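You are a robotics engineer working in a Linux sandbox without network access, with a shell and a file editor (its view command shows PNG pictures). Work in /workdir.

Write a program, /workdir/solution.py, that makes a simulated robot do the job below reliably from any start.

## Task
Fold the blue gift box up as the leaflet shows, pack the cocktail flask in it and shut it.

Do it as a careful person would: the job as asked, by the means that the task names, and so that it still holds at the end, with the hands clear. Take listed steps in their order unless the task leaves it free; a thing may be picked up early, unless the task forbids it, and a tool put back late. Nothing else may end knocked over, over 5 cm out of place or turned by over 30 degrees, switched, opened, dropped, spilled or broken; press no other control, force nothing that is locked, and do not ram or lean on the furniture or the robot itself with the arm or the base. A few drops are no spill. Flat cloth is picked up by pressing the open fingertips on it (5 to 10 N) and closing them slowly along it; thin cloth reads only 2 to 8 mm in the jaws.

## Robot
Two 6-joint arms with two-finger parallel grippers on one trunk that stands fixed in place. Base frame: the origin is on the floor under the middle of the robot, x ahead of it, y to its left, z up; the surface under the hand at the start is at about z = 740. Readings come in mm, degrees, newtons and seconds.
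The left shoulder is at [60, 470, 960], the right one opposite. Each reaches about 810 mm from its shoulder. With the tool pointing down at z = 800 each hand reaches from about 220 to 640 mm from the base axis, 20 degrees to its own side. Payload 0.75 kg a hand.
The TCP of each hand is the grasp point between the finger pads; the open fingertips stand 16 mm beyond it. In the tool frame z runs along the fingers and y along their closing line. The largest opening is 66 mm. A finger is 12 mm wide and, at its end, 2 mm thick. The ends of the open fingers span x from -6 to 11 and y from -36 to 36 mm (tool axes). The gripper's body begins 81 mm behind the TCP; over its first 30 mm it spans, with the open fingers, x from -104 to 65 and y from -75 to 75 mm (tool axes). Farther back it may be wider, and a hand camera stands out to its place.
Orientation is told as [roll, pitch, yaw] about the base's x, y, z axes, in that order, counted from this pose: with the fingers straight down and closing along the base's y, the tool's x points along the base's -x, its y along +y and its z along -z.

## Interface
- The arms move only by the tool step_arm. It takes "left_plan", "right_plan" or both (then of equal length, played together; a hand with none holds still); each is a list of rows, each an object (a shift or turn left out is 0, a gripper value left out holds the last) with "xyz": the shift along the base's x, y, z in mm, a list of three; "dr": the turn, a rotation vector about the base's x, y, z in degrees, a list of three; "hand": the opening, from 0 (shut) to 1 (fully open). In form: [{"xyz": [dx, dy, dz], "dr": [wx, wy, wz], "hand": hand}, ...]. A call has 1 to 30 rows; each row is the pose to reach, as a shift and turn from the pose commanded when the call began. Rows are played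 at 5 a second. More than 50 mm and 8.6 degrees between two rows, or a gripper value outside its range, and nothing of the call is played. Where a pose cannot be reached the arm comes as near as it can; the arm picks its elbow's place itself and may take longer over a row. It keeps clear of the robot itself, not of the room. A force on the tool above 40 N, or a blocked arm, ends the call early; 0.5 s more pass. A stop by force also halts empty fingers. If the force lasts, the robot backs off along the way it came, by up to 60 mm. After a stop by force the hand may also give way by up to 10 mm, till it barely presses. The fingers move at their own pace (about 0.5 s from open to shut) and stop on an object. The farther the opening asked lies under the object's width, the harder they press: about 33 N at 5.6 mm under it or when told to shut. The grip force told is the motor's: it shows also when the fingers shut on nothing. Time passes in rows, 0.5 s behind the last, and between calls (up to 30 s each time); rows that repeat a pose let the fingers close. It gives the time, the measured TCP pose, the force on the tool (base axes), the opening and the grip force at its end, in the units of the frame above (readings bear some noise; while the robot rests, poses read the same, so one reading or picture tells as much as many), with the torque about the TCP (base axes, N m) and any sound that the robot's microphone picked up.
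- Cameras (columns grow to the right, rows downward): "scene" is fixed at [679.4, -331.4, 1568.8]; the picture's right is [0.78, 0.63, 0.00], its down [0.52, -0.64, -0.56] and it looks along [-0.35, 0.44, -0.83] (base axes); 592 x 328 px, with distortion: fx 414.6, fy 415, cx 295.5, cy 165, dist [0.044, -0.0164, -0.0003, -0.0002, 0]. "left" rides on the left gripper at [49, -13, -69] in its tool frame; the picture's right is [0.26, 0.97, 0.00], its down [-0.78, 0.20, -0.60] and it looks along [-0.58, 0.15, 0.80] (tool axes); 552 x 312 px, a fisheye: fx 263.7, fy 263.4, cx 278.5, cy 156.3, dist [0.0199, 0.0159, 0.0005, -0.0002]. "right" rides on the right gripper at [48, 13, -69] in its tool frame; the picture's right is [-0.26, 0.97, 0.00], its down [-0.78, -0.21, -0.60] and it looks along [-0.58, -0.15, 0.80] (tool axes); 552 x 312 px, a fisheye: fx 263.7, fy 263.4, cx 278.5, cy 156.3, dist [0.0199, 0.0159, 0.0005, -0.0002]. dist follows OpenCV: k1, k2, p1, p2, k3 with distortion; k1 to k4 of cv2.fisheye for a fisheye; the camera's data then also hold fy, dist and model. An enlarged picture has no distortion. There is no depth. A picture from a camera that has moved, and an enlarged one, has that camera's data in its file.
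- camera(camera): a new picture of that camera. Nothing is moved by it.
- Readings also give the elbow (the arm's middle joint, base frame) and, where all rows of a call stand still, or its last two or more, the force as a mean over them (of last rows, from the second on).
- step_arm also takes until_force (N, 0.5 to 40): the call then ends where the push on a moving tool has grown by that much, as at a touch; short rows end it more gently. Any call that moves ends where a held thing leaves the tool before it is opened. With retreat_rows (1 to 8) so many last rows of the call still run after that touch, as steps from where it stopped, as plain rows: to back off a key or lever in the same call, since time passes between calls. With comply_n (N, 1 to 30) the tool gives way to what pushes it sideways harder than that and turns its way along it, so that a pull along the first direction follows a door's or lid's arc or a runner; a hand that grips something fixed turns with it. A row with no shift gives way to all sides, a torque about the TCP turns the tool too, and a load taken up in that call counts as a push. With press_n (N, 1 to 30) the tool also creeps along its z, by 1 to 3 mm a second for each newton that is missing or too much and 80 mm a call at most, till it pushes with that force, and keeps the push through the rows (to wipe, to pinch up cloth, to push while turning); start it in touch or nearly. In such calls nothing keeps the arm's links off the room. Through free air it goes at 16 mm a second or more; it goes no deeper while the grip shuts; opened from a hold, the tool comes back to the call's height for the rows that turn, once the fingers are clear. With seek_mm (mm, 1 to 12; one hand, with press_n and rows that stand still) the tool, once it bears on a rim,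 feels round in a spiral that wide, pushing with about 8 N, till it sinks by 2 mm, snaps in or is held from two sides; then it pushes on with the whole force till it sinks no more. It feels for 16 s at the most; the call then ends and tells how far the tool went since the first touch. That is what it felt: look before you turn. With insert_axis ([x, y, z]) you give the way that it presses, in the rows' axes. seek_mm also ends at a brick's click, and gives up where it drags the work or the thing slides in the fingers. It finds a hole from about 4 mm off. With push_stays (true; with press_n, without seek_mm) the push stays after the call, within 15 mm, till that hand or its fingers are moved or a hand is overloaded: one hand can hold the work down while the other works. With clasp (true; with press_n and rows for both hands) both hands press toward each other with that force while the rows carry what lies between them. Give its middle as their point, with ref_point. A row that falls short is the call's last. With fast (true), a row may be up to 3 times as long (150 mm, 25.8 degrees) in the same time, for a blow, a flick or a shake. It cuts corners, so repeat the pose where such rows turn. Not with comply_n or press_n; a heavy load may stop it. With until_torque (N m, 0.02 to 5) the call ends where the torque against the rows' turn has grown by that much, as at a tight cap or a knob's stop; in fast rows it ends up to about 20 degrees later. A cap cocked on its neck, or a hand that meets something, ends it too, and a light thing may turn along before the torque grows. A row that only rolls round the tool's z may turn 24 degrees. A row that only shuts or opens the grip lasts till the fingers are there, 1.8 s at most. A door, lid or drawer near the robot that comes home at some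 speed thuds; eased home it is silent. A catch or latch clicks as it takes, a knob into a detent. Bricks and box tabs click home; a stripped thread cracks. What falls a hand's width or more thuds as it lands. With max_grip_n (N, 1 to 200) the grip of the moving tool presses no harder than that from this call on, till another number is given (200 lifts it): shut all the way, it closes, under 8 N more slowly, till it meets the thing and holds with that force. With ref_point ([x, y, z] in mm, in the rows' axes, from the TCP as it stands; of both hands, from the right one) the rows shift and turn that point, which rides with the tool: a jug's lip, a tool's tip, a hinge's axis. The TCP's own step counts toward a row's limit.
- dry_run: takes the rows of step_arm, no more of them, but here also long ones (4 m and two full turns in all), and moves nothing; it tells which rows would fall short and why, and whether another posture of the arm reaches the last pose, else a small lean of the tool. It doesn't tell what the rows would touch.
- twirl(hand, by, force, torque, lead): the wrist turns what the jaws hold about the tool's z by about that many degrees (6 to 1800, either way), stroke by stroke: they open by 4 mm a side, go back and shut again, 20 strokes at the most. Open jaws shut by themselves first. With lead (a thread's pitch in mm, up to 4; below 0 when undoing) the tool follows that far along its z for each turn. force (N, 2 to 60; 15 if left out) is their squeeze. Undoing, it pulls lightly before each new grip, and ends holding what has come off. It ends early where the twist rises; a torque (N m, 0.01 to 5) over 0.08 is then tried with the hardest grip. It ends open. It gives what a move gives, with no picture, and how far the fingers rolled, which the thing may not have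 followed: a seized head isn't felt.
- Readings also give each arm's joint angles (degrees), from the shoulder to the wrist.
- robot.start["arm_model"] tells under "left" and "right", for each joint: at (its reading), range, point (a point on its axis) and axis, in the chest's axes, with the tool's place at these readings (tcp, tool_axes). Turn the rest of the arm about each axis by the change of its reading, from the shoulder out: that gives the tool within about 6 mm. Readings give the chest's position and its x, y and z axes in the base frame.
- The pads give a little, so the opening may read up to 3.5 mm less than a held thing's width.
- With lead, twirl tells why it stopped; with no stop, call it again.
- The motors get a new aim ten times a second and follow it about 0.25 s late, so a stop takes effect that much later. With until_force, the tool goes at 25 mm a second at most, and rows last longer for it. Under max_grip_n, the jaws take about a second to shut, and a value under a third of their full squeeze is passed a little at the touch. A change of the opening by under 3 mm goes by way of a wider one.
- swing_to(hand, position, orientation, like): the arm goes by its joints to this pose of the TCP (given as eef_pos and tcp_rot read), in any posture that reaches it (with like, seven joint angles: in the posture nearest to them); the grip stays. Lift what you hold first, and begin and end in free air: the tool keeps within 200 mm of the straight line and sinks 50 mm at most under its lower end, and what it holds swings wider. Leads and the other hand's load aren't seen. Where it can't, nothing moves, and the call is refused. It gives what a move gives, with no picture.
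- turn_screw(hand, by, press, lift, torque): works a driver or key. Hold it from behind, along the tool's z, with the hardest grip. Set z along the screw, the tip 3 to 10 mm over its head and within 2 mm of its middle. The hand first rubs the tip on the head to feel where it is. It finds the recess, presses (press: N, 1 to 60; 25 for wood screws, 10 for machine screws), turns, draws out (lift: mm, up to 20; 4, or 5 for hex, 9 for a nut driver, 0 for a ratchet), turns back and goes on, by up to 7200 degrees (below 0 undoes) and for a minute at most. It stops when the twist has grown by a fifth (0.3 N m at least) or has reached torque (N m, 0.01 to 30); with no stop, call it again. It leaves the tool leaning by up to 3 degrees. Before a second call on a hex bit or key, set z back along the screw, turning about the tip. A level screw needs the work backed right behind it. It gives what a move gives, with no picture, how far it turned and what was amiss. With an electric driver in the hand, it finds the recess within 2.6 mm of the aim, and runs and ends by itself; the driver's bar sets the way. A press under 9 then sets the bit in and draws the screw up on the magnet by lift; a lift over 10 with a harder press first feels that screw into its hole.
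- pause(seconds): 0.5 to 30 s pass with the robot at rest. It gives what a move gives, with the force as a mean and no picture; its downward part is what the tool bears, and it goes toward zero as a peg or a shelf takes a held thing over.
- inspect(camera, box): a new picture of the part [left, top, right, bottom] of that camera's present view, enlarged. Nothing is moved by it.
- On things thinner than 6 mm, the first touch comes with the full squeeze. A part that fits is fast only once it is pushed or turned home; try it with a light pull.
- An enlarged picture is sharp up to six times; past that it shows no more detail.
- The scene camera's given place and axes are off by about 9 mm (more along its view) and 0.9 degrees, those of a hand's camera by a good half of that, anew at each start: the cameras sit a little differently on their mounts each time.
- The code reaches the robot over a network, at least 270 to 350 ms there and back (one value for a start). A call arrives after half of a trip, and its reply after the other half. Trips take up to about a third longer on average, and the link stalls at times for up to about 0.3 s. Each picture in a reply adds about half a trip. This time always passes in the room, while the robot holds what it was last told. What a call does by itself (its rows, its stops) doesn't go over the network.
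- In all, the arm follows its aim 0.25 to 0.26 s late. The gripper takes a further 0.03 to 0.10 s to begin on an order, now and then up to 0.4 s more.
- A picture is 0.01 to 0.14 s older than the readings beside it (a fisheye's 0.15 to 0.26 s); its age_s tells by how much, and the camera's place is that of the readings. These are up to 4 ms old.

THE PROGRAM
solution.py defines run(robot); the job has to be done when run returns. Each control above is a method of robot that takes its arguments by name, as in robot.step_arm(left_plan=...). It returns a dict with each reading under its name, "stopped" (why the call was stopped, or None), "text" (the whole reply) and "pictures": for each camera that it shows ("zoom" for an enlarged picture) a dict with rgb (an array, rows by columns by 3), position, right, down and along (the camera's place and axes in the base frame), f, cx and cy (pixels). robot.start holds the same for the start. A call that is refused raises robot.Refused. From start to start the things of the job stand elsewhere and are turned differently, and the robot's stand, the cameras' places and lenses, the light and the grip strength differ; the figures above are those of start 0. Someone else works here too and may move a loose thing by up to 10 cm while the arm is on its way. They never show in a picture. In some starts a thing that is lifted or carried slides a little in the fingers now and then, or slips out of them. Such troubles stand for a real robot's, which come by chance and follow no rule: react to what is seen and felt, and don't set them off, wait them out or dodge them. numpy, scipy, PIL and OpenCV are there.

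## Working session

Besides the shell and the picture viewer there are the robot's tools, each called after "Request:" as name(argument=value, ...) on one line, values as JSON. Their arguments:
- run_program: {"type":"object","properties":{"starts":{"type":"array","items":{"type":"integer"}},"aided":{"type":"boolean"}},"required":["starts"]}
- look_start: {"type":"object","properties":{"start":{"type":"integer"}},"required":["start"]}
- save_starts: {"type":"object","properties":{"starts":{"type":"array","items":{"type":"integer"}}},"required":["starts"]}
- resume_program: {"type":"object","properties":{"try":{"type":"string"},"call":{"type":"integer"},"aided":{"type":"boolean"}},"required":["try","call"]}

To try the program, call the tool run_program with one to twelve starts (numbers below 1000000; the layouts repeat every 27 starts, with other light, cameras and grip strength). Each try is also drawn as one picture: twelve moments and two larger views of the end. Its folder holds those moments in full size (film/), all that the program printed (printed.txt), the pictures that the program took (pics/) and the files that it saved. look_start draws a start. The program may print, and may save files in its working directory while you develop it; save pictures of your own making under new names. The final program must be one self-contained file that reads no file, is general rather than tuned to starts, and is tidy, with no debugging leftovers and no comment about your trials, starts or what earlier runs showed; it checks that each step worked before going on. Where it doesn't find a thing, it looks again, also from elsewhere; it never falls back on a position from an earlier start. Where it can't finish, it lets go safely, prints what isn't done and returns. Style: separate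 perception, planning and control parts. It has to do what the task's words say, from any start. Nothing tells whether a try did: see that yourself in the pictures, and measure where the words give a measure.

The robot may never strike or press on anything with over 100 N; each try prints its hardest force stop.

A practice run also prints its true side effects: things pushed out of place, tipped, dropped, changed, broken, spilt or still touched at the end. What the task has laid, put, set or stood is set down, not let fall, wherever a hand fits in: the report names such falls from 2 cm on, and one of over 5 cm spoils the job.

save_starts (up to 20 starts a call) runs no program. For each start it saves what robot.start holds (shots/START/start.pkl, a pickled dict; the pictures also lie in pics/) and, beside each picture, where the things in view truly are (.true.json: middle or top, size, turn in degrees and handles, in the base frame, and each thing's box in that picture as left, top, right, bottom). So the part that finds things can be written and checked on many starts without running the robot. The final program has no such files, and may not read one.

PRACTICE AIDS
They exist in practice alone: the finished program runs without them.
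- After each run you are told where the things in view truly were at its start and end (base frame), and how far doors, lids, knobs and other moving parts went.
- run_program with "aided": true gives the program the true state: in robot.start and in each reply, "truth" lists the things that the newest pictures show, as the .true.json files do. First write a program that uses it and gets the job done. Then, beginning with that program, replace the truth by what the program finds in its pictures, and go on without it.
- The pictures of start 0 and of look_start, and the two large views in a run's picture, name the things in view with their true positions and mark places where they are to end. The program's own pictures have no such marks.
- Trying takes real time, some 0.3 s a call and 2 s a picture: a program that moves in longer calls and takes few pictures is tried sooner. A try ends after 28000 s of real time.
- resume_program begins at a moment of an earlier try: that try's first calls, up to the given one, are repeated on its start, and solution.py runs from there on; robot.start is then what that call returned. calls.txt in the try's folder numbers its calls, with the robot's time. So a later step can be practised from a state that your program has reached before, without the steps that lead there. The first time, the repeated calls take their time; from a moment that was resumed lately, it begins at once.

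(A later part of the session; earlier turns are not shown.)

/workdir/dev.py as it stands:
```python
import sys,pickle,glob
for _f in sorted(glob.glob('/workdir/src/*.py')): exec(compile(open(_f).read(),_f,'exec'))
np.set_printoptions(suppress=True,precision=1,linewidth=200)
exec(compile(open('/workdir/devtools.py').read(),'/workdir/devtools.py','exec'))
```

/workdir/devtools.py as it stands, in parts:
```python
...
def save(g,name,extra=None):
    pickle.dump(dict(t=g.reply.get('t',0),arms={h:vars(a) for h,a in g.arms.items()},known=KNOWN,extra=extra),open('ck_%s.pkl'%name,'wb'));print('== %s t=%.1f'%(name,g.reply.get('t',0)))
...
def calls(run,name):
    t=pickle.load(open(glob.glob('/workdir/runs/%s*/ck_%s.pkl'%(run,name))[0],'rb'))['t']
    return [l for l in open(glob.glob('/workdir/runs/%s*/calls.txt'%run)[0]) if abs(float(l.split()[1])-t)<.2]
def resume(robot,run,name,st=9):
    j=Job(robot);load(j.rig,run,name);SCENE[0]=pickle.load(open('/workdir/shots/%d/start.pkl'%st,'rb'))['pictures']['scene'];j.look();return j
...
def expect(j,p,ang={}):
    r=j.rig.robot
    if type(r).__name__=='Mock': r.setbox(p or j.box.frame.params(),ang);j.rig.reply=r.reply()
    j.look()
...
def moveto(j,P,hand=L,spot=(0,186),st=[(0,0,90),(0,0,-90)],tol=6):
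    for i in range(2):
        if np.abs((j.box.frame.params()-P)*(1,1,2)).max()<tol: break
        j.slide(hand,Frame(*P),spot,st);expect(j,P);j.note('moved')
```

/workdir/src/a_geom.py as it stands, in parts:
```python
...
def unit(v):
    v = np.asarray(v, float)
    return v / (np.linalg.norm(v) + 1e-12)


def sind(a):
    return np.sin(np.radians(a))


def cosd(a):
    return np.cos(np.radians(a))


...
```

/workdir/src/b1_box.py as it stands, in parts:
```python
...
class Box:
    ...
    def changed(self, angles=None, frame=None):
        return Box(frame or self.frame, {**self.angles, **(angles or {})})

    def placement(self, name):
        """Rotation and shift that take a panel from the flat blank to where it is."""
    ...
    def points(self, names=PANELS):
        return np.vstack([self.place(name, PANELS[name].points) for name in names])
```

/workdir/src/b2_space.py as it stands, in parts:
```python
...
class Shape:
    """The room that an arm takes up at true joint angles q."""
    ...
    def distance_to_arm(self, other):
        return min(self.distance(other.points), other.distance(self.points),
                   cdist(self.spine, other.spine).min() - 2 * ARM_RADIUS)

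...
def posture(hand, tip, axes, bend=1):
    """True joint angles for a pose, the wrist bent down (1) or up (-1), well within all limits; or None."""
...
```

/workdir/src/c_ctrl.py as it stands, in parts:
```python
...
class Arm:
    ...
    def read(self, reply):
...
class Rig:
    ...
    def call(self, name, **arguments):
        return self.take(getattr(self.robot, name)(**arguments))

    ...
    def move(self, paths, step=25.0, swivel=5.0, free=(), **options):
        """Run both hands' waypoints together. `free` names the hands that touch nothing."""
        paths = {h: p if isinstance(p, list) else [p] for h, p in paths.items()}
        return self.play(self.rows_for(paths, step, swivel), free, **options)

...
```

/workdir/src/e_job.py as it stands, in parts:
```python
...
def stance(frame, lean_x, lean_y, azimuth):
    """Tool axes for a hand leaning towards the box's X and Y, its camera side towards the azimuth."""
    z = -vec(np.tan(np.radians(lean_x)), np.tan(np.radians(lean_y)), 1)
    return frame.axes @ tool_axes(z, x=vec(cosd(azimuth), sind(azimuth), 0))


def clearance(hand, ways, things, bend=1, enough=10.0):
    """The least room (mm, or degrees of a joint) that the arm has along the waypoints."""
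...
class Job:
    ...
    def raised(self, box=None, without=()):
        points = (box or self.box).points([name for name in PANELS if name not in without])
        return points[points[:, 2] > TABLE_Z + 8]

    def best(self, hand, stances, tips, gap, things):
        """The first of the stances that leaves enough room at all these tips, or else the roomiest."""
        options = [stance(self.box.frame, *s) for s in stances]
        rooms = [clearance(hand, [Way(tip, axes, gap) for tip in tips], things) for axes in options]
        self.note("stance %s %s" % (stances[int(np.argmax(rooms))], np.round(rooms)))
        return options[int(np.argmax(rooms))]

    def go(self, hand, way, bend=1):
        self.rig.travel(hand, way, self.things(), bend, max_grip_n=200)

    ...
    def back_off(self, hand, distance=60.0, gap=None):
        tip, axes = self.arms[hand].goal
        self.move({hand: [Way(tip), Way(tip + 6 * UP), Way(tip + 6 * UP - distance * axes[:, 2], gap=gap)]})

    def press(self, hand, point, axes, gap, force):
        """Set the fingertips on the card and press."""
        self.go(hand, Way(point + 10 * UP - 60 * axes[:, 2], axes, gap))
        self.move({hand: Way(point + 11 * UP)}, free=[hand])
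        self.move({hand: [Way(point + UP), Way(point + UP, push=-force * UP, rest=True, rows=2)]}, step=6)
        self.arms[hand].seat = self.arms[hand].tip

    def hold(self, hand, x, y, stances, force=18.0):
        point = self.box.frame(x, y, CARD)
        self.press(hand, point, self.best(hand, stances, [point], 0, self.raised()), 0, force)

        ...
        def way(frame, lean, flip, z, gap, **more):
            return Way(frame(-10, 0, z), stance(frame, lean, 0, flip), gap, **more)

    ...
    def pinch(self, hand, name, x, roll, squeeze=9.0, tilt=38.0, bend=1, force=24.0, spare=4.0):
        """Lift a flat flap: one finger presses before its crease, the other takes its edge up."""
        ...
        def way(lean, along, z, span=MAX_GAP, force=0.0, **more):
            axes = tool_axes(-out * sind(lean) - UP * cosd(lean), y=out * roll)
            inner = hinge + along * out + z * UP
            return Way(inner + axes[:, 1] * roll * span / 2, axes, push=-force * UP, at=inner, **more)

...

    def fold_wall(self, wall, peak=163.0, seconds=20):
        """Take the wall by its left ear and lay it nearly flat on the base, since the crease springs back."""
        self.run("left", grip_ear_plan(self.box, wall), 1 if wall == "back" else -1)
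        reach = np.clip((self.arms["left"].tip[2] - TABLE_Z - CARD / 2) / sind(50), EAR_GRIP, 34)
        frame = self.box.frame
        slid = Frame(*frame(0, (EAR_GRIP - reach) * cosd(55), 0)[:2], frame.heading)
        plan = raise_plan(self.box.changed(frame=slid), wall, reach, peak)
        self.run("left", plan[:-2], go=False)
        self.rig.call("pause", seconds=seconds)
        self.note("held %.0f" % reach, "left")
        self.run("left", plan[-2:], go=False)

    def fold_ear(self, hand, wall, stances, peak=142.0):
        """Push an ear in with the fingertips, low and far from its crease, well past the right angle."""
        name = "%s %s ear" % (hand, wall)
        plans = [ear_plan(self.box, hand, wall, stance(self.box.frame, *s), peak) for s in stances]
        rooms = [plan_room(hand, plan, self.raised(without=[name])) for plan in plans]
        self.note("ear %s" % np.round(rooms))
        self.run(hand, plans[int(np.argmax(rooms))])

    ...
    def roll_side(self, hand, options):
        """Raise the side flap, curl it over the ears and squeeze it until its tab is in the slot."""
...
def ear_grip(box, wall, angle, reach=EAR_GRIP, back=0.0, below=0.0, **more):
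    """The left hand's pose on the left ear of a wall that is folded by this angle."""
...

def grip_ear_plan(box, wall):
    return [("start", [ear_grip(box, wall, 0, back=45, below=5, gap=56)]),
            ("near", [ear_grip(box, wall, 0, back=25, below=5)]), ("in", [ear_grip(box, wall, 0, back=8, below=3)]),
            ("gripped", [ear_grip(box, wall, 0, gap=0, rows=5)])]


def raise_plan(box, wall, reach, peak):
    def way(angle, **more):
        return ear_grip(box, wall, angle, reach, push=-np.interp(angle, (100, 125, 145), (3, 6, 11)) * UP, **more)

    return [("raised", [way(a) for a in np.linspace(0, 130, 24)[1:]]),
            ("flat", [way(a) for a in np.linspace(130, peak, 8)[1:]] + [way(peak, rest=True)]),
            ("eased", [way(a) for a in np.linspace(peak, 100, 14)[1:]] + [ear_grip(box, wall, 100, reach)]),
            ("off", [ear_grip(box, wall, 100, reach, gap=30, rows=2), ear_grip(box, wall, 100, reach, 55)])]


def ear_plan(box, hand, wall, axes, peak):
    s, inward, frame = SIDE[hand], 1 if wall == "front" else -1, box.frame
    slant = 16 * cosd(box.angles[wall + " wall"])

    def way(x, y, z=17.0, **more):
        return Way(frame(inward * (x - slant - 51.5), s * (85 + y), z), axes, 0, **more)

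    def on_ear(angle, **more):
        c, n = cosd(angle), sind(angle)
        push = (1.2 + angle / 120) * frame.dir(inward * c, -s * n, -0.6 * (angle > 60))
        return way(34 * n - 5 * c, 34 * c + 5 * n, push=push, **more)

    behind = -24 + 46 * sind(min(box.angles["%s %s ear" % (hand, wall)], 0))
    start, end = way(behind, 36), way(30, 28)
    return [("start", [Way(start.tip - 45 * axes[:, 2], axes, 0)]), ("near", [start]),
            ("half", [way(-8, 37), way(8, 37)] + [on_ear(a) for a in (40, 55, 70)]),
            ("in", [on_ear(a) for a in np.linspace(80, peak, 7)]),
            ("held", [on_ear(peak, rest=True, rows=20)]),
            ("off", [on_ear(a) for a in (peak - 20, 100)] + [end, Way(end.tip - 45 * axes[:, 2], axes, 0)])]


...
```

View /workdir/runs/051_start9/film.png

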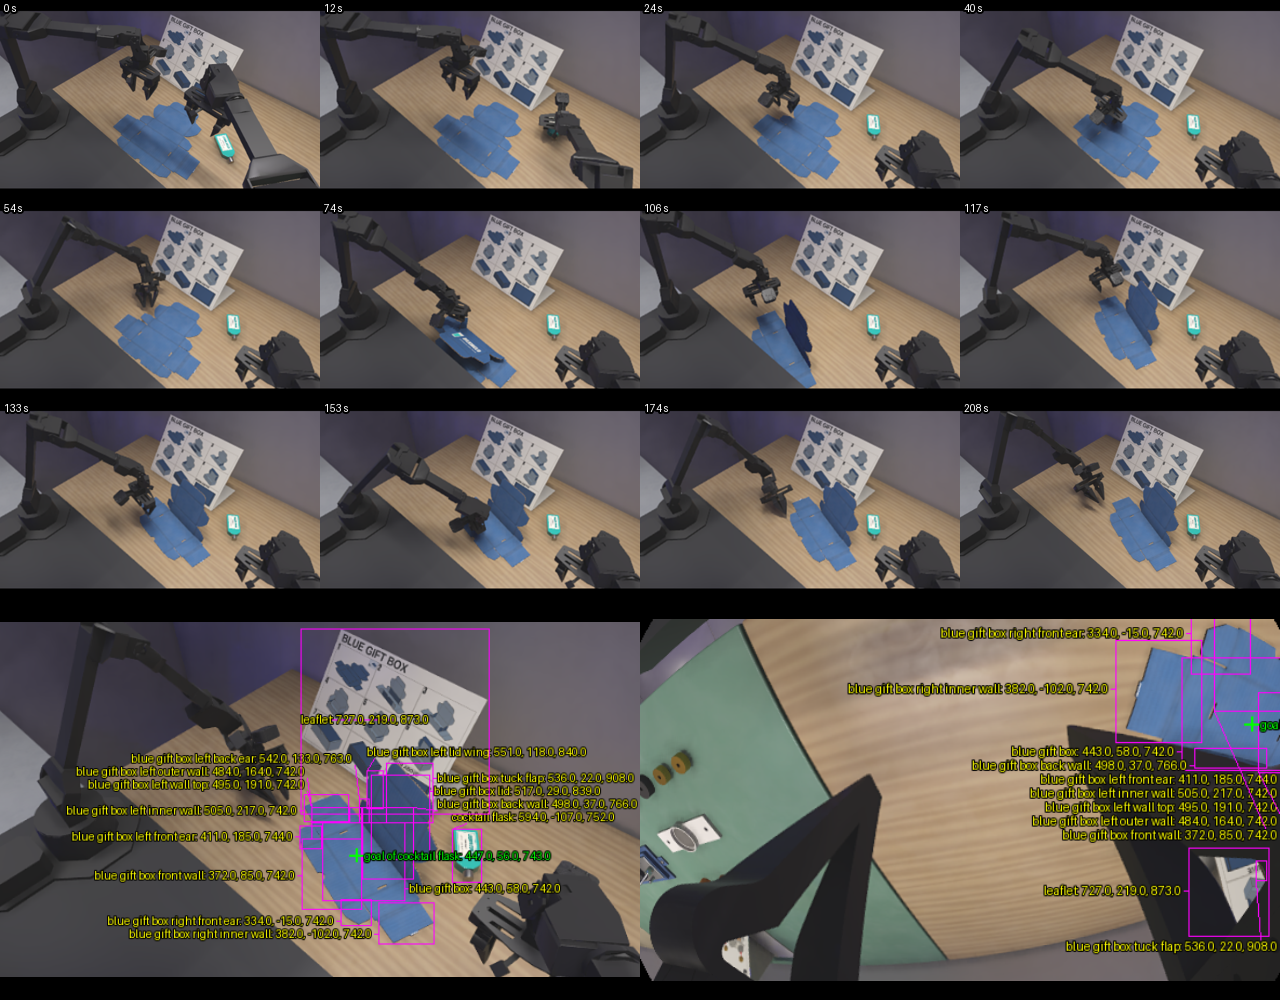

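```bash
cd /workdir
python - <<'E'
s=open('/workdir/src/e_job.py').read()
a=s.index('    def fold_wall'); b=s.index('    def fold_ear')
s=s[:a]+'''    def fold_wall(self, wall, holds, presses, peak=168.0, seconds=5):
        """Raise the wall by its left ear; the right hand then lays it flat, since the crease springs back."""
        box, name = self.box, wall + " wall"

        def left(first, last, force):
            return [ear_grip(box, wall, a, push=-force * UP) for a in np.linspace(first, last, abs(last - first) // 6 + 2)[1:]]

        self.hold("right", -15 if wall == "back" else 0, -35, holds, 25, box.changed({name: 85}))
        self.run("left", grip_ear_plan(box, wall), 1 if wall == "back" else -1)
        self.move({"left": left(0, 72, 0)})
        self.note("raised", "left")
        self.back_off("right", 110)
        self.box = box.changed({name: 72})
        self.clear_of_sweep("right", wall)
        self.move({"left": left(72, 132, 4)})
        self.note("over", "left")
        self.box = box.changed({name: 132, "left %s ear" % wall: -50})
        other = self.arms["left"].shape
        axes = max((stance(box.frame, *s) for s in presses), key=lambda axes: press_room(self.box, wall, axes, other))
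        self.note("press room %.0f" % press_room(self.box, wall, axes, other))
        self.go("right", on_wall(box, wall, 132, axes, 14, back=45))
        self.move({"right": on_wall(box, wall, 132, axes, 14)}, free=["right"])
        self.move({"right": on_wall(box, wall, 133, axes, force=5, rows=2)}, step=8)
        self.note("on", "right")
        for angles, force in (((138, 144, 150), 18), ((156, 162, peak), 20)):
            self.move({"left": [ear_grip(box, wall, a, push=-3 * UP, rows=2) for a in angles],
                       "right": [on_wall(box, wall, a, axes, force=force) for a in angles]})
            self.note("flat", "right")
        self.rig.call("pause", seconds=seconds)
        self.note("held", "left")
        angles = np.linspace(peak, 134, 7)
        self.move({"left": [ear_grip(box, wall, a, push=-4 * UP, rows=2) for a in angles],
                   "right": [on_wall(box, wall, a, axes, force=2) for a in angles]})
        self.note("eased", "right")
        self.move({"right": [on_wall(box, wall, 132, axes, 14), on_wall(box, wall, 132, axes, 14, back=45)]})
        self.clear_of_sweep("right", wall)
        self.move({"left": left(134, 108, 3)})
        self.note("back", "left")
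        self.move({"left": [ear_grip(box, wall, 108, gap=30, rows=2), ear_grip(box, wall, 108, back=60)]})
        self.note("off")

    def clear_of_sweep(self, hand, wall):
        self.go(hand, Way(self.box.frame(10, -215, 110), stance(self.box.frame, 0, -25, 180)))

'''+s[b:]
s=s.replace('''stances, force=18.0):
        point = self.box.frame(x, y, CARD)
        self.press(hand, point, self.best(hand, stances, [point], 0, self.raised()), 0, force)''','''stances, force=18.0, later=None):
        point, things = self.box.frame(x, y, CARD), np.vstack([self.raised(), self.raised(later)])
        self.press(hand, point, self.best(hand, stances, [point], 0, things), 0, force)''')
a=s.index('def grip_ear_plan'); b=s.index('def ear_plan')
s=s[:a]+'''def grip_ear_plan(box, wall):
    return [("start", [ear_grip(box, wall, 0, back=45, below=5, gap=50 if wall == "back" else 45)]),
            ("near", [ear_grip(box, wall, 0, back=32, below=5)]), ("near", [ear_grip(box, wall, 0, back=24, below=4)]),
            ("in", [ear_grip(box, wall, 0, back=9, below=3)]),
            ("gripped", [ear_grip(box, wall, 0, back=4, gap=16, rows=2), ear_grip(box, wall, 0, gap=0, rows=4)])]


def on_wall(box, wall, angle, axes, off=2.0, force=0.0, back=0.0, **more):
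    """The right hand's shut fingertips on the outer face of a wall that is folded by this angle."""
    turned, origin = box.changed({wall + " wall": angle}).placement(wall + " wall")
    tip = turned @ vec(94 if wall == "back" else -89, -55, -off) + origin - back * axes[:, 2]
    return Way(tip, axes, 0, force * unit(0.4 * turned[:, 2] - UP), **more)


def press_room(box, wall, axes, other):
    ways = [on_wall(box, wall, 132, axes, 14, back=45), on_wall(box, wall, 132, axes, 14), on_wall(box, wall, 175, axes)]
    things = box.points()
    room = clearance("right", ways[:2], things[np.linalg.norm(things - ways[1].tip, axis=1) > 35], enough=20)
    room = min(room, clearance("right", ways[1:], things[:0], enough=20))
    if room > -50:
        room = min(room, Shape("right", posture("right", ways[1].tip, axes), 0).distance_to_arm(other) - 25)
    return room


'''+s[b:]
open('/workdir/src/e_job.py','w').write(s)
E
cat > solution.py <<'E'
exec(open('/workdir/dev.py').read())
def run(robot):
    j=resume(robot,'050','p1');g=j.rig;expect(j,(315,94,3),{'left back ear':25})
    j.fold_wall('back',list(product((-15,-25),(-25,-35),(90,150,180))),list(product((5,15),(-20,-30),(-90,90,180))));expect(j,None,{'back wall':98,'left back ear':-30});save(g,'back')
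    moveto(j,(425,98,-15));save(g,'p2')
    j.pinch(L,'left front ear',-72,-1,tilt=45);expect(j,None,{'left front ear':25});save(g,'pinch')
    j.fold_wall('front',list(product((-15,-25),(-25,-35,-45),(90,150,180))),list(product((-15,-25),(-15,-30),(-107,117,180))));expect(j,None,{'front wall':95});save(g,'front')
E
python mock.py 9 2>&1 | cut -c1-160 | grep  "^stance\|^press\|MOCK\|Trouble\|Error\|=="
```

```text
stance (-15, -25, 90) [ 10.   1.  -5. -99. -99. -99. -99.  -7.  -3. -99. -99. -99.]  lbe=25 box 315 94 741 h3 t0 
press room 16  
== back t=62.8
== p2 t=85.5
== pinch t=105.7
stance (-25, -35, 90) [-99. -10.  -6. -10.  -8.  -7. -99. -99. -99. -99.  -5.  -8.   0.  -3. -14. -99. -99. -99.]  lfe=25 
press room 14  
== front t=184.6
MOCK done: 73 calls 185 s
```

Request:
resume_program(try="runs/050_start9", call=20, aided=true)

```text
start 9: the program ran to its end; ended at 260 s after 80 calls; force stops 1, the hardest at 40 N; side effects: none; picture: runs/052_start9/film.png
truly, at the start (base frame, mm): blue gift box middle [314.0, 98.0, 741.0], turned -86.0 degrees; cocktail flask middle [482.0, -138.0, 752.0], turned -127.0 degrees; blue gift box inside top [318.0, 98.0, 743.0], turned -86.0 degrees; blue gift box right inner wall middle [324.0, -73.0, 741.0], turned to 0.0 degrees (shut 90.0, open 0.0); blue gift box right wall top middle [322.0, -45.0, 741.0], turned to -0.0 degrees (shut 90.0, open 0.0); blue gift box right outer wall middle [321.0, -16.0, 741.0], turned to -0.0 degrees (shut 90.0, open 0.0); blue gift box left outer wall middle [307.0, 212.0, 741.0], turned to -0.0 degrees (shut 90.0, open 0.0); blue gift box right back ear middle [396.0, -5.0, 741.0], turned to 0.0 degrees (shut 90.0, open 0.0); blue gift box back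 wall middle [391.0, 102.0, 741.0], turned to -0.0 degrees (shut 90.0, open 0.0); blue gift box left back ear middle [382.0, 209.0, 741.0], turned to 0.0 degrees (shut 90.0, open 0.0); blue gift box left wall top middle [305.0, 240.0, 741.0], turned to -0.0 degrees (shut 90.0, open 0.0); blue gift box front wall middle [237.0, 93.0, 741.0], turned to 0.0 degrees (shut 90.0, open 0.0); blue gift box left front ear middle [231.0, 200.0, 741.0], turned to -0.0 degrees (shut 90.0, open 0.0); blue gift box right front ear middle [245.0, -14.0, 741.0], turned to -0.0 degrees (shut 90.0, open 0.0); blue gift box left inner wall middle [303.0, 268.0, 741.0], turned to 0.0 degrees (shut 90.0, open 0.0); blue gift box lid middle [466.0, 107.0, 741.0], turned to -0.0 degrees (shut 90.0, open 0.0)
truly, at the end (base frame, mm): blue gift box middle [477.0, 116.0, 741.0], turned -71.0 degrees; cocktail flask middle [594.0, -107.0, 752.0], turned -146.0 degrees; blue gift box inside top [481.0, 118.0, 743.0], turned -71.0 degrees; blue gift box left inner wall middle [422.0, 278.0, 743.0], turned to 1.2 degrees (shut 90.0, open 0.0); blue gift box left wall top middle [431.0, 251.0, 742.0], turned to 1.0 degrees (shut 90.0, open 0.0); blue gift box left front ear middle [393.0, 201.0, 766.0], turned to 1.7 degrees (shut 90.0, open 0.0); blue gift box left outer wall middle [441.0, 224.0, 742.0], turned to 0.6 degrees (shut 90.0, open 0.0); blue gift box left lid wing middle [501.0, 225.0, 843.0], turned to 0.5 degrees (shut 90.0, open 0.0); blue gift box left back ear middle [506.0, 235.0, 765.0], turned to -33.8 degrees (shut 90.0, open 0.0); blue gift box right front ear middle [458.0, -3.0, 765.0], turned to -8.7 degrees (shut 90.0, open 0.0); blue gift box front wall middle [427.0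, 99.0, 767.0], turned to 85.7 degrees (shut 90.0, open 0.0); blue gift box lid middle [532.0, 135.0, 842.0], turned to 0.1 degrees (shut 90.0, open 0.0); blue gift box back wall middle [528.0, 133.0, 767.0], turned to 86.3 degrees (shut 90.0, open 0.0); blue gift box tuck flap middle [537.0, 136.0, 914.0], turned to -0.0 degrees (shut 90.0, open 0.0); blue gift box right inner wall middle [533.0, -45.0, 742.0], turned to -0.1 degrees (shut 90.0, open 0.0); blue gift box right wall top middle [524.0, -19.0, 742.0], turned to -0.1 degrees (shut 90.0, open 0.0)
truly, parts that move: blue gift box right inner wall turns from 90 (shut) to 0 (open) degrees: 0 at the start, -0.1 to 0 on the way, -0.1 at the end; blue gift box right wall top turns from 90 (shut) to 0 (open) degrees: -0 at the start, -0.1 to -0 on the way, -0.1 at the end; blue gift box right outer wall turns from 90 (shut) to 0 (open) degrees: -0 at the start, -0 to 1 on the way, 0.5 at the end; blue gift box left outer wall turns from 90 (shut) to 0 (open) degrees: -0 at the start, -0 to 4.1 on the way, 0.6 at the end; blue gift box right back ear turns from 90 (shut) to 0 (open) degrees: 0 at the start, -67.6 to 0.2 on the way, -36.6 at the end; blue gift box back wall turns from 90 (shut) to 0 (open) degrees: -0 at the start, -0 to 159.2 on the way, 86.3 at the end; blue gift box left back ear turns from 90 (shut) to 0 (open) degrees: 0 at the start, -74.2 to 51.3 on the way, -33.8 at the end; blue gift box left wall top turns from 90 (shut) to 0 (open) degrees: -0 at the start, -0.3 to 7.2 on the way, 1 at the end
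3.6] e[-0.7  8.7 -1.7] 0.5 F[-2.  4.  7.] g66.1 bw=86 box 427 94 742 h-15 t0 
eased [ -2.7 185.4   3.7] e[ 0.1 -0.4  0.1] 0.4 F[ 5. -1.  3.] g66.1 
moved  box 427 94 741 h-15 t0 
== p2 t=151.6
down -14.2 [-72.  103.8   1.6] e[-0.1  1.3  0.2] 0.4 F[ 2.  0. 21.] g66.1 box 427 94 742 h-15 t0 
shut -13.8 7 [-72.2 101.1   1.6] e[-0.3 -0.7  0.2] 0.5 F[-0. -1. 22.] g60.2 
tilt 3 -13.6 [-71.8 101.2   4.1] e[ 0.1  0.3 -0.4] 0.4 F[-5.  3. 28.] g59.9 lfe=7 
tilt 10 -13.4 [-71.8 100.7   7.7] e[ 0.2  0.4 -0.4] 0.8 F[-6.  6. 28.] g59.4 lfe=15 
tilt 18 -13.5 [-71.8  99.4  11.4] e[ 0.1  0.4 -0.7] 1.8 F[-6.  7. 30.] g58.5 lfe=24 
tilt 28 -13.4 [-71.4  97.1  16.3] e[ 0.5  0.5 -0.4] 2.5 F[-6.  8. 30.] g57.1 lfe=36 
tilt 40 -13.3 [-71.1  93.1  20.9] e[ 0.8  0.4 -0.3] 2.7 F[-6.  7. 32.] g54.6 lfe=52 
tilt 45 -13.5 [-70.7  91.   22.5] e[1.1 0.9 0.3] 2.8 F[-5.  6. 33.] g53.5 lfe=58 
let go  lfe=26 box 427 93 741 h-15 t0 
== pinch t=179.8
stance (-25, -35, 90) [-99.  -6. -15.   3.   3. -20. -99. -99. -99. -99.  -3.  -1.   4.  -3.  -3. -99. -99. -99.]  
near [-105.1  113.    34.2] e[-4.5 -5.3  0.9] 1.7 F[-4.  1.  3.] g45.1 box 427 92 741 h-15 t0 
near [-98.7 112.9  28.4] e[-2.  -0.2 -0.3] 0.6 F[-3.  1.  5.] g45.1 
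in [-89.3 104.1  19.6] e[-0.2  0.   0.3] 0.5 F[-4.  1.  4.] g45.1 
gripped [-87.4 101.7  17.9] e[-1.5  5.1  2.6] 1.1 F[-17.  12.  22.] g2.2 lfe=46 
raised [-56.7 106.9  39.5] e[3.  4.2 5.2] 1.1 F[-7.  3. 11.] g2.0 fw=69 lfe=13 box 428 91 741 h-15 t0 
over [-34.  104.5  37.7] e[4.9 2.7 5.8] 1.4 F[-3.  0. 13.] g2.0 fw=129 lfe=-30 low=3 box 431 90 746 h-14 t3 
press room 14  
on [-40.7 -59.9  20.4] e[  2.4  -6.7 -11. ] 1.3 F[ -4. -12.   3.] g0.0 fw=130 lfe=-24 box 437 92 742 h-10 t0 
flat [-41.9 -60.6  12. ] e[ -5.   -6.6 -11.3] 1.9 F[-6. -8. 20.] g0.0 fw=144 lfe=-28 rfe=-10 box 438 92 741 h-9 t0 
flat [-60.4 -57.7   5.1] e[0. 0. 0.] 0.0 F[ 2.  5. -4.] g0.0 fw=143 lfe=-23 rfe=-17 box 453 90 744 h-4 t1 stopped in row 6 (right hand): the force on the tool passed its limit at 40 N (the readings are from after the stop); the commanded pose is now the measured one
held [-25.9 104.2  30.4] e[-0.9  0.   0.3] 0.1 F[ 8. -2.  1.] g3.6 fw=144 lfe=-28 low=4 rfe=-21 box 453 91 748 h-3 t4 
eased [-106.   -30.8   33.2] e[2.2 3.1 2.2] 1.0 F[ 8. 10. -5.] g0.0 bw=87 fw=125 lfe=-7 rfe=-9 low=0 box 479 110 743 h17 t1 
back [-37.9 106.3  40.2] e[-0.   3.3  5.2] 1.7 F[1. 1. 6.] g2.0 fw=108 lfe=2 liw=5 lwt=7 box 476 113 772 h18 t13 
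off  bw=86 fw=86 lwt=0 box 477 116 741 h19 t0 
== front t=260.0
```

```bash
cd /workdir && cut -c1-200 runs/052_start9/printed.txt | head -22
```

```text
stance (-15, -25, 90) [ 10.   1.  -5. -99. -99. -99. -99.  -7.  -2. -99. -99. -99.]  lbe=25 box 315 94 742 h3 t0 
near [102.3 113.5  34.9] e[ 1.5 -1.9 -1.1] 1.2 F[1. 0. 3.] g49.8 box 315 94 741 h3 t0 
near [ 98.1 109.9  30.6] e[ 1.4 -0.7 -0.3] 0.4 F[-8.  2.  3.] g49.8 
in [ 88.5 103.2  19.8] e[-0.7  0.8 -1.1] 0.2 F[2. 0. 3.] g49.8 
gripped [87.9 97.4 21.1] e[3.3 1.9 4.8] 1.2 F[-3.  4. 12.] g2.2 lbe=51 
raised [ 62.4 105.6  36.3] e[3.5 2.3 2.5] 2.4 F[2. 3. 5.] g2.2 bw=68 lbe=10 
over [47.4 92.8 42.1] e[ 3.1 -1.5  5. ] 1.6 F[ 6. -3.  5.] g2.0 bw=130 lbe=-66 box 310 93 741 h2 t0 
press room 16  
on [ 34.3 -55.3  31.8] e[ 2.7 -2.2 -3.2] 0.2 F[11. 11. -0.] g0.0 bw=131 lbe=-67 
flat [ 27.5 -56.1  24.4] e[ 1.7 -3.7 -1.4] 0.8 F[ 6.  4. 18.] g0.0 bw=145 lbe=-72 rbe=-13 box 308 93 741 h1 t0 
flat [ 23.5 -55.7  16.5] e[ 3.5 -3.3  2.8] 0.5 F[ 6.  2. 38.] g0.0 bw=157 lbe=-74 rbe=-41 box 308 92 741 h1 t0 
held [31.1 90.5 33.1] e[ 5.4 -2.3  7.8] 1.1 F[-3.  6. 16.] g2.0 Q[  0.  -1.  -2. -10.   3.  11.] bw=159 rbe=-68 
eased [ 39.8 -54.6  32.3] e[-0.  -1.8 -2.2] 0.1 F[ -7. -10.   2.] g0.0 bw=128 lbe=-65 rbe=-37 box 304 95 742 h-2 t0 
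back [ 57.  101.4  36.7] e[1.3 1.  0.1] 2.1 F[2. 0. 6.] g2.0 bw=104 lbe=-31 lfe=2 low=2 box 290 104 745 h-10 t2 
off  bw=95 lbe=-33 low=0 box 290 104 741 h-10 t0 
== back t=111.8
slid [  3.3 184.6   3.2] e[ -4.8 -12.3  -0.8] 1.1 F[-14.  -2.  22.] g66.1 bw=85 lbe=-34 box 395 97 742 h-21 t0 
insisted [  3.  186.1   3.8] e[ -0.2 -10.1  -1.7] 0.8 F[ 5. -3.  2.] g66.1 box 412 111 742 h-20 t0 
eased [  2.8 186.4   3.7] e[ 0.7  1.3 -0.1] 0.3 F[0. 1. 6.] g66.1 box 412 112 742 h-20 t0 
moved  
slid [ -2.8 185.7   3.2] e[-0.3  9.  -0.8] 0.4 F[ 4.  2. 10.] g65.8 box 428 107 742 h-16 t0 
insisted [ -2.7 185.6   3.6] e[-0.7  8.7 -1.7] 0.5 F[-2.  4.  7.] g66.1 bw=86 box 427 94 742 h-15 t0 
```

```bash
cd /workdir
python - <<'E'
s=open('/workdir/src/e_job.py').read()
a=s.index('        self.move({"left": left(72, 132, 4)})'); b=s.index('    def clear_of_sweep')
s=s[:a]+'''        self.move({"left": left(72, 120, 3) + left(120, 146, 6)})
        self.note("over", "left")
        self.look()
        self.box = seen = self.box.changed({name: max(self.box.angles[name], 134)})
        now, other = seen.angles[name], self.arms["left"].shape
        axes = max((stance(box.frame, *s) for s in presses), key=lambda axes: press_room(seen, wall, axes, other))
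        self.note("press room %.0f" % press_room(seen, wall, axes, other))
        self.go("right", on_wall(seen, wall, now, axes, 14, back=45))
        self.move({"right": on_wall(seen, wall, now, axes, 10)}, free=["right"])
        self.move({"right": on_wall(seen, wall, now, axes, force=3, rows=2)}, step=8)
        self.note("on", "right")
        for first, last, force in ((now, 150, 14), (150, peak, 16)):
            angles = np.linspace(first, last, 4)[1:]
            self.move({"left": [ear_grip(box, wall, max(a + 2, 146), push=-4 * UP, rows=2) for a in angles],
                       "right": [on_wall(seen, wall, a, axes, force=force) for a in angles]})
            self.note("flat", "right")
        self.rig.call("pause", seconds=seconds)
        self.note("held", "left")
        angles = np.linspace(peak, 138, 5)
        self.move({"left": [ear_grip(box, wall, a, push=-4 * UP, rows=2) for a in angles],
                   "right": [on_wall(seen, wall, a, axes, force=1) for a in angles]})
        self.note("eased", "right")
        self.move({"right": [on_wall(seen, wall, 134, axes, 14), on_wall(seen, wall, 134, axes, 14, back=45)]})
        self.clear_of_sweep("right", wall)
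        self.move({"left": left(138, 110, 3)})
        self.note("back", "left")
        self.move({"left": [ear_grip(box, wall, 110, gap=30, rows=2), ear_grip(box, wall, 110, back=60)]})
        self.note("off")

'''+s[b:]
s=s.replace("peak=168.0, seconds=5","peak=162.0, seconds=10").replace("vec(94 if wall == \"back\" else -89","vec(94 if wall == \"back\" else -92").replace("force * unit(0.4 * turned[:, 2] - UP)","force * unit(0.2 * turned[:, 2] - UP)")
s=s.replace('''    behind = -24 + 46 * sind(min(box.angles["%s %s ear" % (hand, wall)], 0))
    start, end = way(behind, 36), way(30, 28)
''','''    behind = min(box.angles["%s %s ear" % (hand, wall)], 0)
    start, end = way(-22 + 44 * sind(behind), 35 * cosd(behind)), way(30, 28)
''').replace('''("half", [way(-8, 37), way(8, 37)]''','''("half", [way(-6 + 34 * sind(behind), 34 * cosd(behind)), way(-6, 36), way(8, 37)]''')
open('/workdir/src/e_job.py','w').write(s)
E
cat > solution.py <<'E'
exec(open('/workdir/dev.py').read())
def run(robot):
    j=resume(robot,'052','pinch');g=j.rig;expect(j,(427,93,-15),{'left front ear':26,'back wall':86,'left back ear':-34,'right back ear':-37})
    j.fold_wall('front',list(product((-15,-25),(-25,-35,-45),(90,150,180))),list(product((-15,-25),(-15,-30),(-107,117,180))));expect(j,None,{'front wall':92,'left front ear':-15,'right front ear':-30});save(g,'front')
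    moveto(j,(405,95,-5),tol=12)
    j.pinch(L,'left inner wall',-20,-1,tilt=55);expect(j,None,{'left inner wall':27});save(g,'pinch')
    j.hold(R,-5,-38,list(product((-15,-25),(-25,-35),(90,150))),25,j.box.changed({'back wall':98}));j.look()
    j.fold_ear(L,'front',[(10,40,-11),(5,45,-11)]);expect(j,None,{'left front ear':82})
    j.fold_ear(L,'back',[(-9,41,-166),(-9,47,-166)]);expect(j,None,{'left back ear':82});save(g,'lefts')
    j.roll_side(L,[(-15,-16,180),(-10,-18,180),(-15,-22,180)]);save(g,'side')
E
python mock.py 9 2>&1 | cut -c1-160 | grep  "^stance\|^press\|^ear\|^side\|MOCK\|Trouble\|Error\|=="; python -c "
exec(open('dev.py').read());print(calls('052','pinch'))"
```

```text
stance (-25, -35, 90) [-99.  -7. -15.   3.   3. -20. -99. -99. -99. -99.  -3.  -1.   4.  -3.  -4. -99. -99. -99.]  bw=86 lbe=-34 lfe=26 rbe=-37 box 427 93 741 h
press room 14  
== front t=82.9
== pinch t=116.1
stance (-15, -35, 150) [ -8. -12.  -8.  -5. -99.  -7. -99. -99.]  liw=27 
ear [-1.  3.]  
ear [2. 0.]  lfe=82 
== lefts t=168.1
side [0. 0. 1.]  lbe=82 
== side t=204.1
MOCK done: 85 calls 204 s
['72 179.8 s step_arm\n']
```

Request:
resume_program(try="runs/052_start9", call=72, aided=true)

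```text
start 9: the program ran to its end; ended at 418 s after 93 calls; force stops 1, the hardest at 40 N; side effects: w box is still touched; w box front is still touched; picture: runs/053_start9/film.png
truly, at the start (base frame, mm): blue gift box middle [314.0, 98.0, 741.0], turned -86.0 degrees; cocktail flask middle [482.0, -138.0, 752.0], turned -127.0 degrees; blue gift box inside top [318.0, 98.0, 743.0], turned -86.0 degrees; blue gift box right inner wall middle [324.0, -73.0, 741.0], turned to 0.0 degrees (shut 90.0, open 0.0); blue gift box right wall top middle [322.0, -45.0, 741.0], turned to -0.0 degrees (shut 90.0, open 0.0); blue gift box right outer wall middle [321.0, -16.0, 741.0], turned to -0.0 degrees (shut 90.0, open 0.0); blue gift box left outer wall middle [307.0, 212.0, 741.0], turned to -0.0 degrees (shut 90.0, open 0.0); blue gift box right back ear middle [396.0, -5.0, 741.0], turned to 0.0 degrees (shut 90.0, open 0.0); blue gift box back wall middle [391.0, 102.0, 741.0], turned to -0.0 degrees (shut 90.0, open 0.0); blue gift box left back ear middle [382.0, 209.0, 741.0], turned to 0.0 degrees (shut 90.0, open 0.0); blue gift box left wall top middle [305.0, 240.0, 741.0], turned to -0.0 degrees (shut 90.0, open 0.0); blue gift box front wall middle [237.0, 93.0, 741.0], turned to 0.0 degrees (shut 90.0, open 0.0); blue gift box left front ear middle [231.0, 200.0, 741.0], turned to -0.0 degrees (shut 90.0, open 0.0); blue gift box right front ear middle [245.0, -14.0, 741.0], turned to -0.0 degrees (shut 90.0, open 0.0); blue gift box left inner wall middle [303.0, 268.0, 741.0], turned to 0.0 degrees (shut 90.0, open 0.0); blue gift box lid middle [466.0, 107.0, 741.0], turned to -0.0 degrees (shut 90.0, open 0.0)
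truly, at the end (base frame, mm): blue gift box middle [411.0, 93.0, 741.0], turned -93.0 degrees; cocktail flask middle [594.0, -107.0, 752.0], turned -146.0 degrees; blue gift box inside top [415.0, 93.0, 743.0], turned -93.0 degrees; blue gift box left inner wall middle [417.0, 192.0, 800.0], turned to 68.3 degrees (shut 90.0, open 0.0); blue gift box left front ear middle [382.0, 185.0, 770.0], turned to 77.0 degrees (shut 90.0, open 0.0); blue gift box right outer wall middle [404.0, -21.0, 742.0], turned to 0.1 degrees (shut 90.0, open 0.0); blue gift box front wall middle [355.0, 96.0, 766.0], turned to 78.2 degrees (shut 90.0, open 0.0); blue gift box left wall top middle [419.0, 213.0, 785.0], turned to 32.1 degrees (shut 90.0, open 0.0); blue gift box back wall middle [465.0, 90.0, 767.0], turned to 83.7 degrees (shut 90.0, open 0.0); blue gift box right front ear middle [344.0, -10.0, 764.0], turned to -10.7 degrees (shut 90.0, open 0.0); blue gift box left outer wall middle [418.0, 197.0, 761.0], turned to 51.0 degrees (shut 90.0, open 0.0); blue gift box right back ear middle [472.0, -14.0, 764.0], turned to -36.5 degrees (shut 90.0, open 0.0); blue gift box right wall top middle [403.0, -50.0, 742.0], turned to 0.0 degrees (shut 90.0, open 0.0); blue gift box left back ear middle [449.0, 179.0, 768.0], turned to 81.2 degrees (shut 90.0, open 0.0); blue gift box left lid wing middle [479.0, 184.0, 843.0], turned to 0.5 degrees (shut 90.0, open 0.0); blue gift box lid middle [474.0, 89.0, 842.0], turned to 0.2 degrees (shut 90.0, open 0.0)
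truly, parts that move: blue gift box right inner wall turns from 90 (shut) to 0 (open) degrees: 0 at the start, -0.1 to 0 on the way, -0.1 at the end; blue gift box right wall top turns from 90 (shut) to 0 (open) degrees: -0 at the start, -0 to 0.1 on the way, 0 at the end; blue gift box right outer wall turns from 90 (shut) to 0 (open) degrees: -0 at the start, -1 to 0.7 on the way, 0.1 at the end; blue gift box left outer wall turns from 90 (shut) to 0 (open) degrees: -0 at the start, -0.3 to 91.7 on the way, 51 at the end; blue gift box right back ear turns from 90 (shut) to 0 (open) degrees: 0 at the start, -67.6 to 0.2 on the way, -36.5 at the end; blue gift box back wall turns from 90 (shut) to 0 (open) degrees: -0 at the start, -0 to 159.2 on the way, 83.7 at the end; blue gift box left back ear turns from 90 (shut) to 0 (open) degrees: 0 at the start, -74.2 to 137.7 on the way, 81.2 at the end; blue gift box left wall top turns from 90 (shut) to 0 (open) degrees: -0 at the start, -0.3 to 64.2 on the way, 32.1 at the end
, -25, 150) [ -8. -12.  -8.  -5. -99.  -5. -99. -99.]  
ear [3. 3.]  fw=78 box 411 93 741 h-3 t0 
near [-75.3 118.9  15.2] e[ 1.9 -1.  -1.8] 0.3 F[-4.  3.  3.] g0.0 
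half [-24.7  99.5  17.3] e[-0.1 -1.9  0.3] 0.3 F[-6.  3.  4.] g0.0 lfe=70 rbe=-36 
in [-24.7  68.8  16.9] e[ 5.2  7.5 -0.1] 0.7 F[ 9.  2. -4.] g0.0 fw=77 lfe=123 liw=29 
held [-24.9  68.5  17.1] e[5.  7.2 0.1] 0.7 F[2. 4. 1.] g0.0 
off [-22.4 145.4  50.5] e[-0.3  0.7  1.8] 0.4 F[ 7. -2. -7.] g0.0 fw=76 lfe=71 liw=28 
ear [ 3. -0.]  
near [ 98.9 114.   16.5] e[-0.2 -0.1 -0.5] 0.3 F[-6.  2.  5.] g0.0 
half [18.7 99.2 15.5] e[-3.7 -2.  -1.5] 0.5 F[ 8. -1. -8.] g0.0 bw=93 lbe=74 
in [28.4 60.9 17.4] e[ 0.7 -0.4  0.4] 0.2 F[-7.  3.  4.] g0.0 bw=87 lbe=136 
held [29.3 59.9 18.6] e[ 1.5 -1.4  1.6] 0.2 F[-3.  2.  1.] g0.0 bw=86 lbe=138 
off [ 16.8 142.3  50.6] e[-0.5  0.  -0.2] 0.2 F[ 6. -2. -6.] g0.0 lbe=80 
== lefts t=380.3
side [-1. -2.  5.]  
near [-14.5 186.1  34.7] e[ 0.5 -0.5 -2.3] 0.3 F[-5. -0.  5.] g65.8 
under [-16.3 148.9  34.5] e[-1.3 -0.7  0.5] 0.3 F[-4.  2.  4.] g65.8 
half [-12.5 109.6  94.6] e[ 2.6 -0.6  2.9] 0.5 F[ 1.  2. -7.] g65.8 liw=43 low=41 lwt=7 
up [-13.2  36.8  97.4] e[ 1.7 -1.3  2.1] 0.5 F[-4.  5.  4.] g65.5 bw=84 fw=75 lbe=90 lfe=90 liw=51 low=90 lwt=10 
wait [-13.   36.6  97.4] e[ 1.8 -1.5  2.1] 0.5 F[ 0.  0. -0.] g65.8 
loose [-15.6 126.4  85. ] e[-0.6 -0.   0.8] 0.2 F[ 1. -1.  4.] g65.8 lbe=81 lfe=73 liw=29 low=48 
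behind [-15.3 161.5  37.3] e[-0.3 -0.5  0.9] 0.5 F[-5.  2.  4.] g17.6 
up again [-14.   88.2  63.1] e[ 0.7 -0.7  2.3] 0.4 F[-6.  5.  3.] g17.4 lbe=90 lfe=90 liw=35 low=90 lwt=6 
bend [-14.1  81.2  57.2] e[ 0.8 -0.9 -0.1] 0.5 F[-5.  6.  9.] g17.6 lbe=104 lfe=95 liw=54 low=92 lwt=25 
bend [-14.3  80.8  56. ] e[ 0.5 -0.6  2.1] 0.6 F[1. 1. 3.] g17.9 lbe=101 lfe=94 liw=55 low=91 lwt=36 
bend [-15.1  80.8  48.4] e[-0.3 -1.2 -1.7] 0.7 F[-1.  3.  9.] g18.5 lbe=89 liw=63 low=89 lwt=64 
bend [-16.4  80.9  40.7] e[-1.7 -0.1 -4.2] 0.8 F[-2.  3.  5.] g18.5 fw=76 lfe=89 liw=94 low=88 lwt=56 
down [-17.4  81.2  33.8] e[-2.6  0.3 -2.6] 0.8 F[-6.  4. 11.] g15.7 liw=108 low=89 lwt=53 
down [-17.4  82.1  31.5] e[-2.4 -2.3 -0.5] 0.5 F[-4.  2. 13.] g13.4 fw=77 liw=115 low=90 
down [-15.7  82.6  23.9] e[-0.8 -1.8  1.9] 0.5 F[-1. -1. 18.] g12.9 lbe=90 lfe=90 liw=116 lwt=55 
squeezed [-16.4  84.1  19.5] e[-1.5 -1.2 -2.5] 0.3 F[ 5. -6. -1.] g8.1 fw=78 liw=122 lwt=57 
off [-35.8  85.2  79.1] e[ 1.8 -0.1  1.5] 0.4 F[ 5. -6. -5.] g26.0 lbe=81 lfe=77 liw=68 low=51 lwt=32 
== side t=418.0
```

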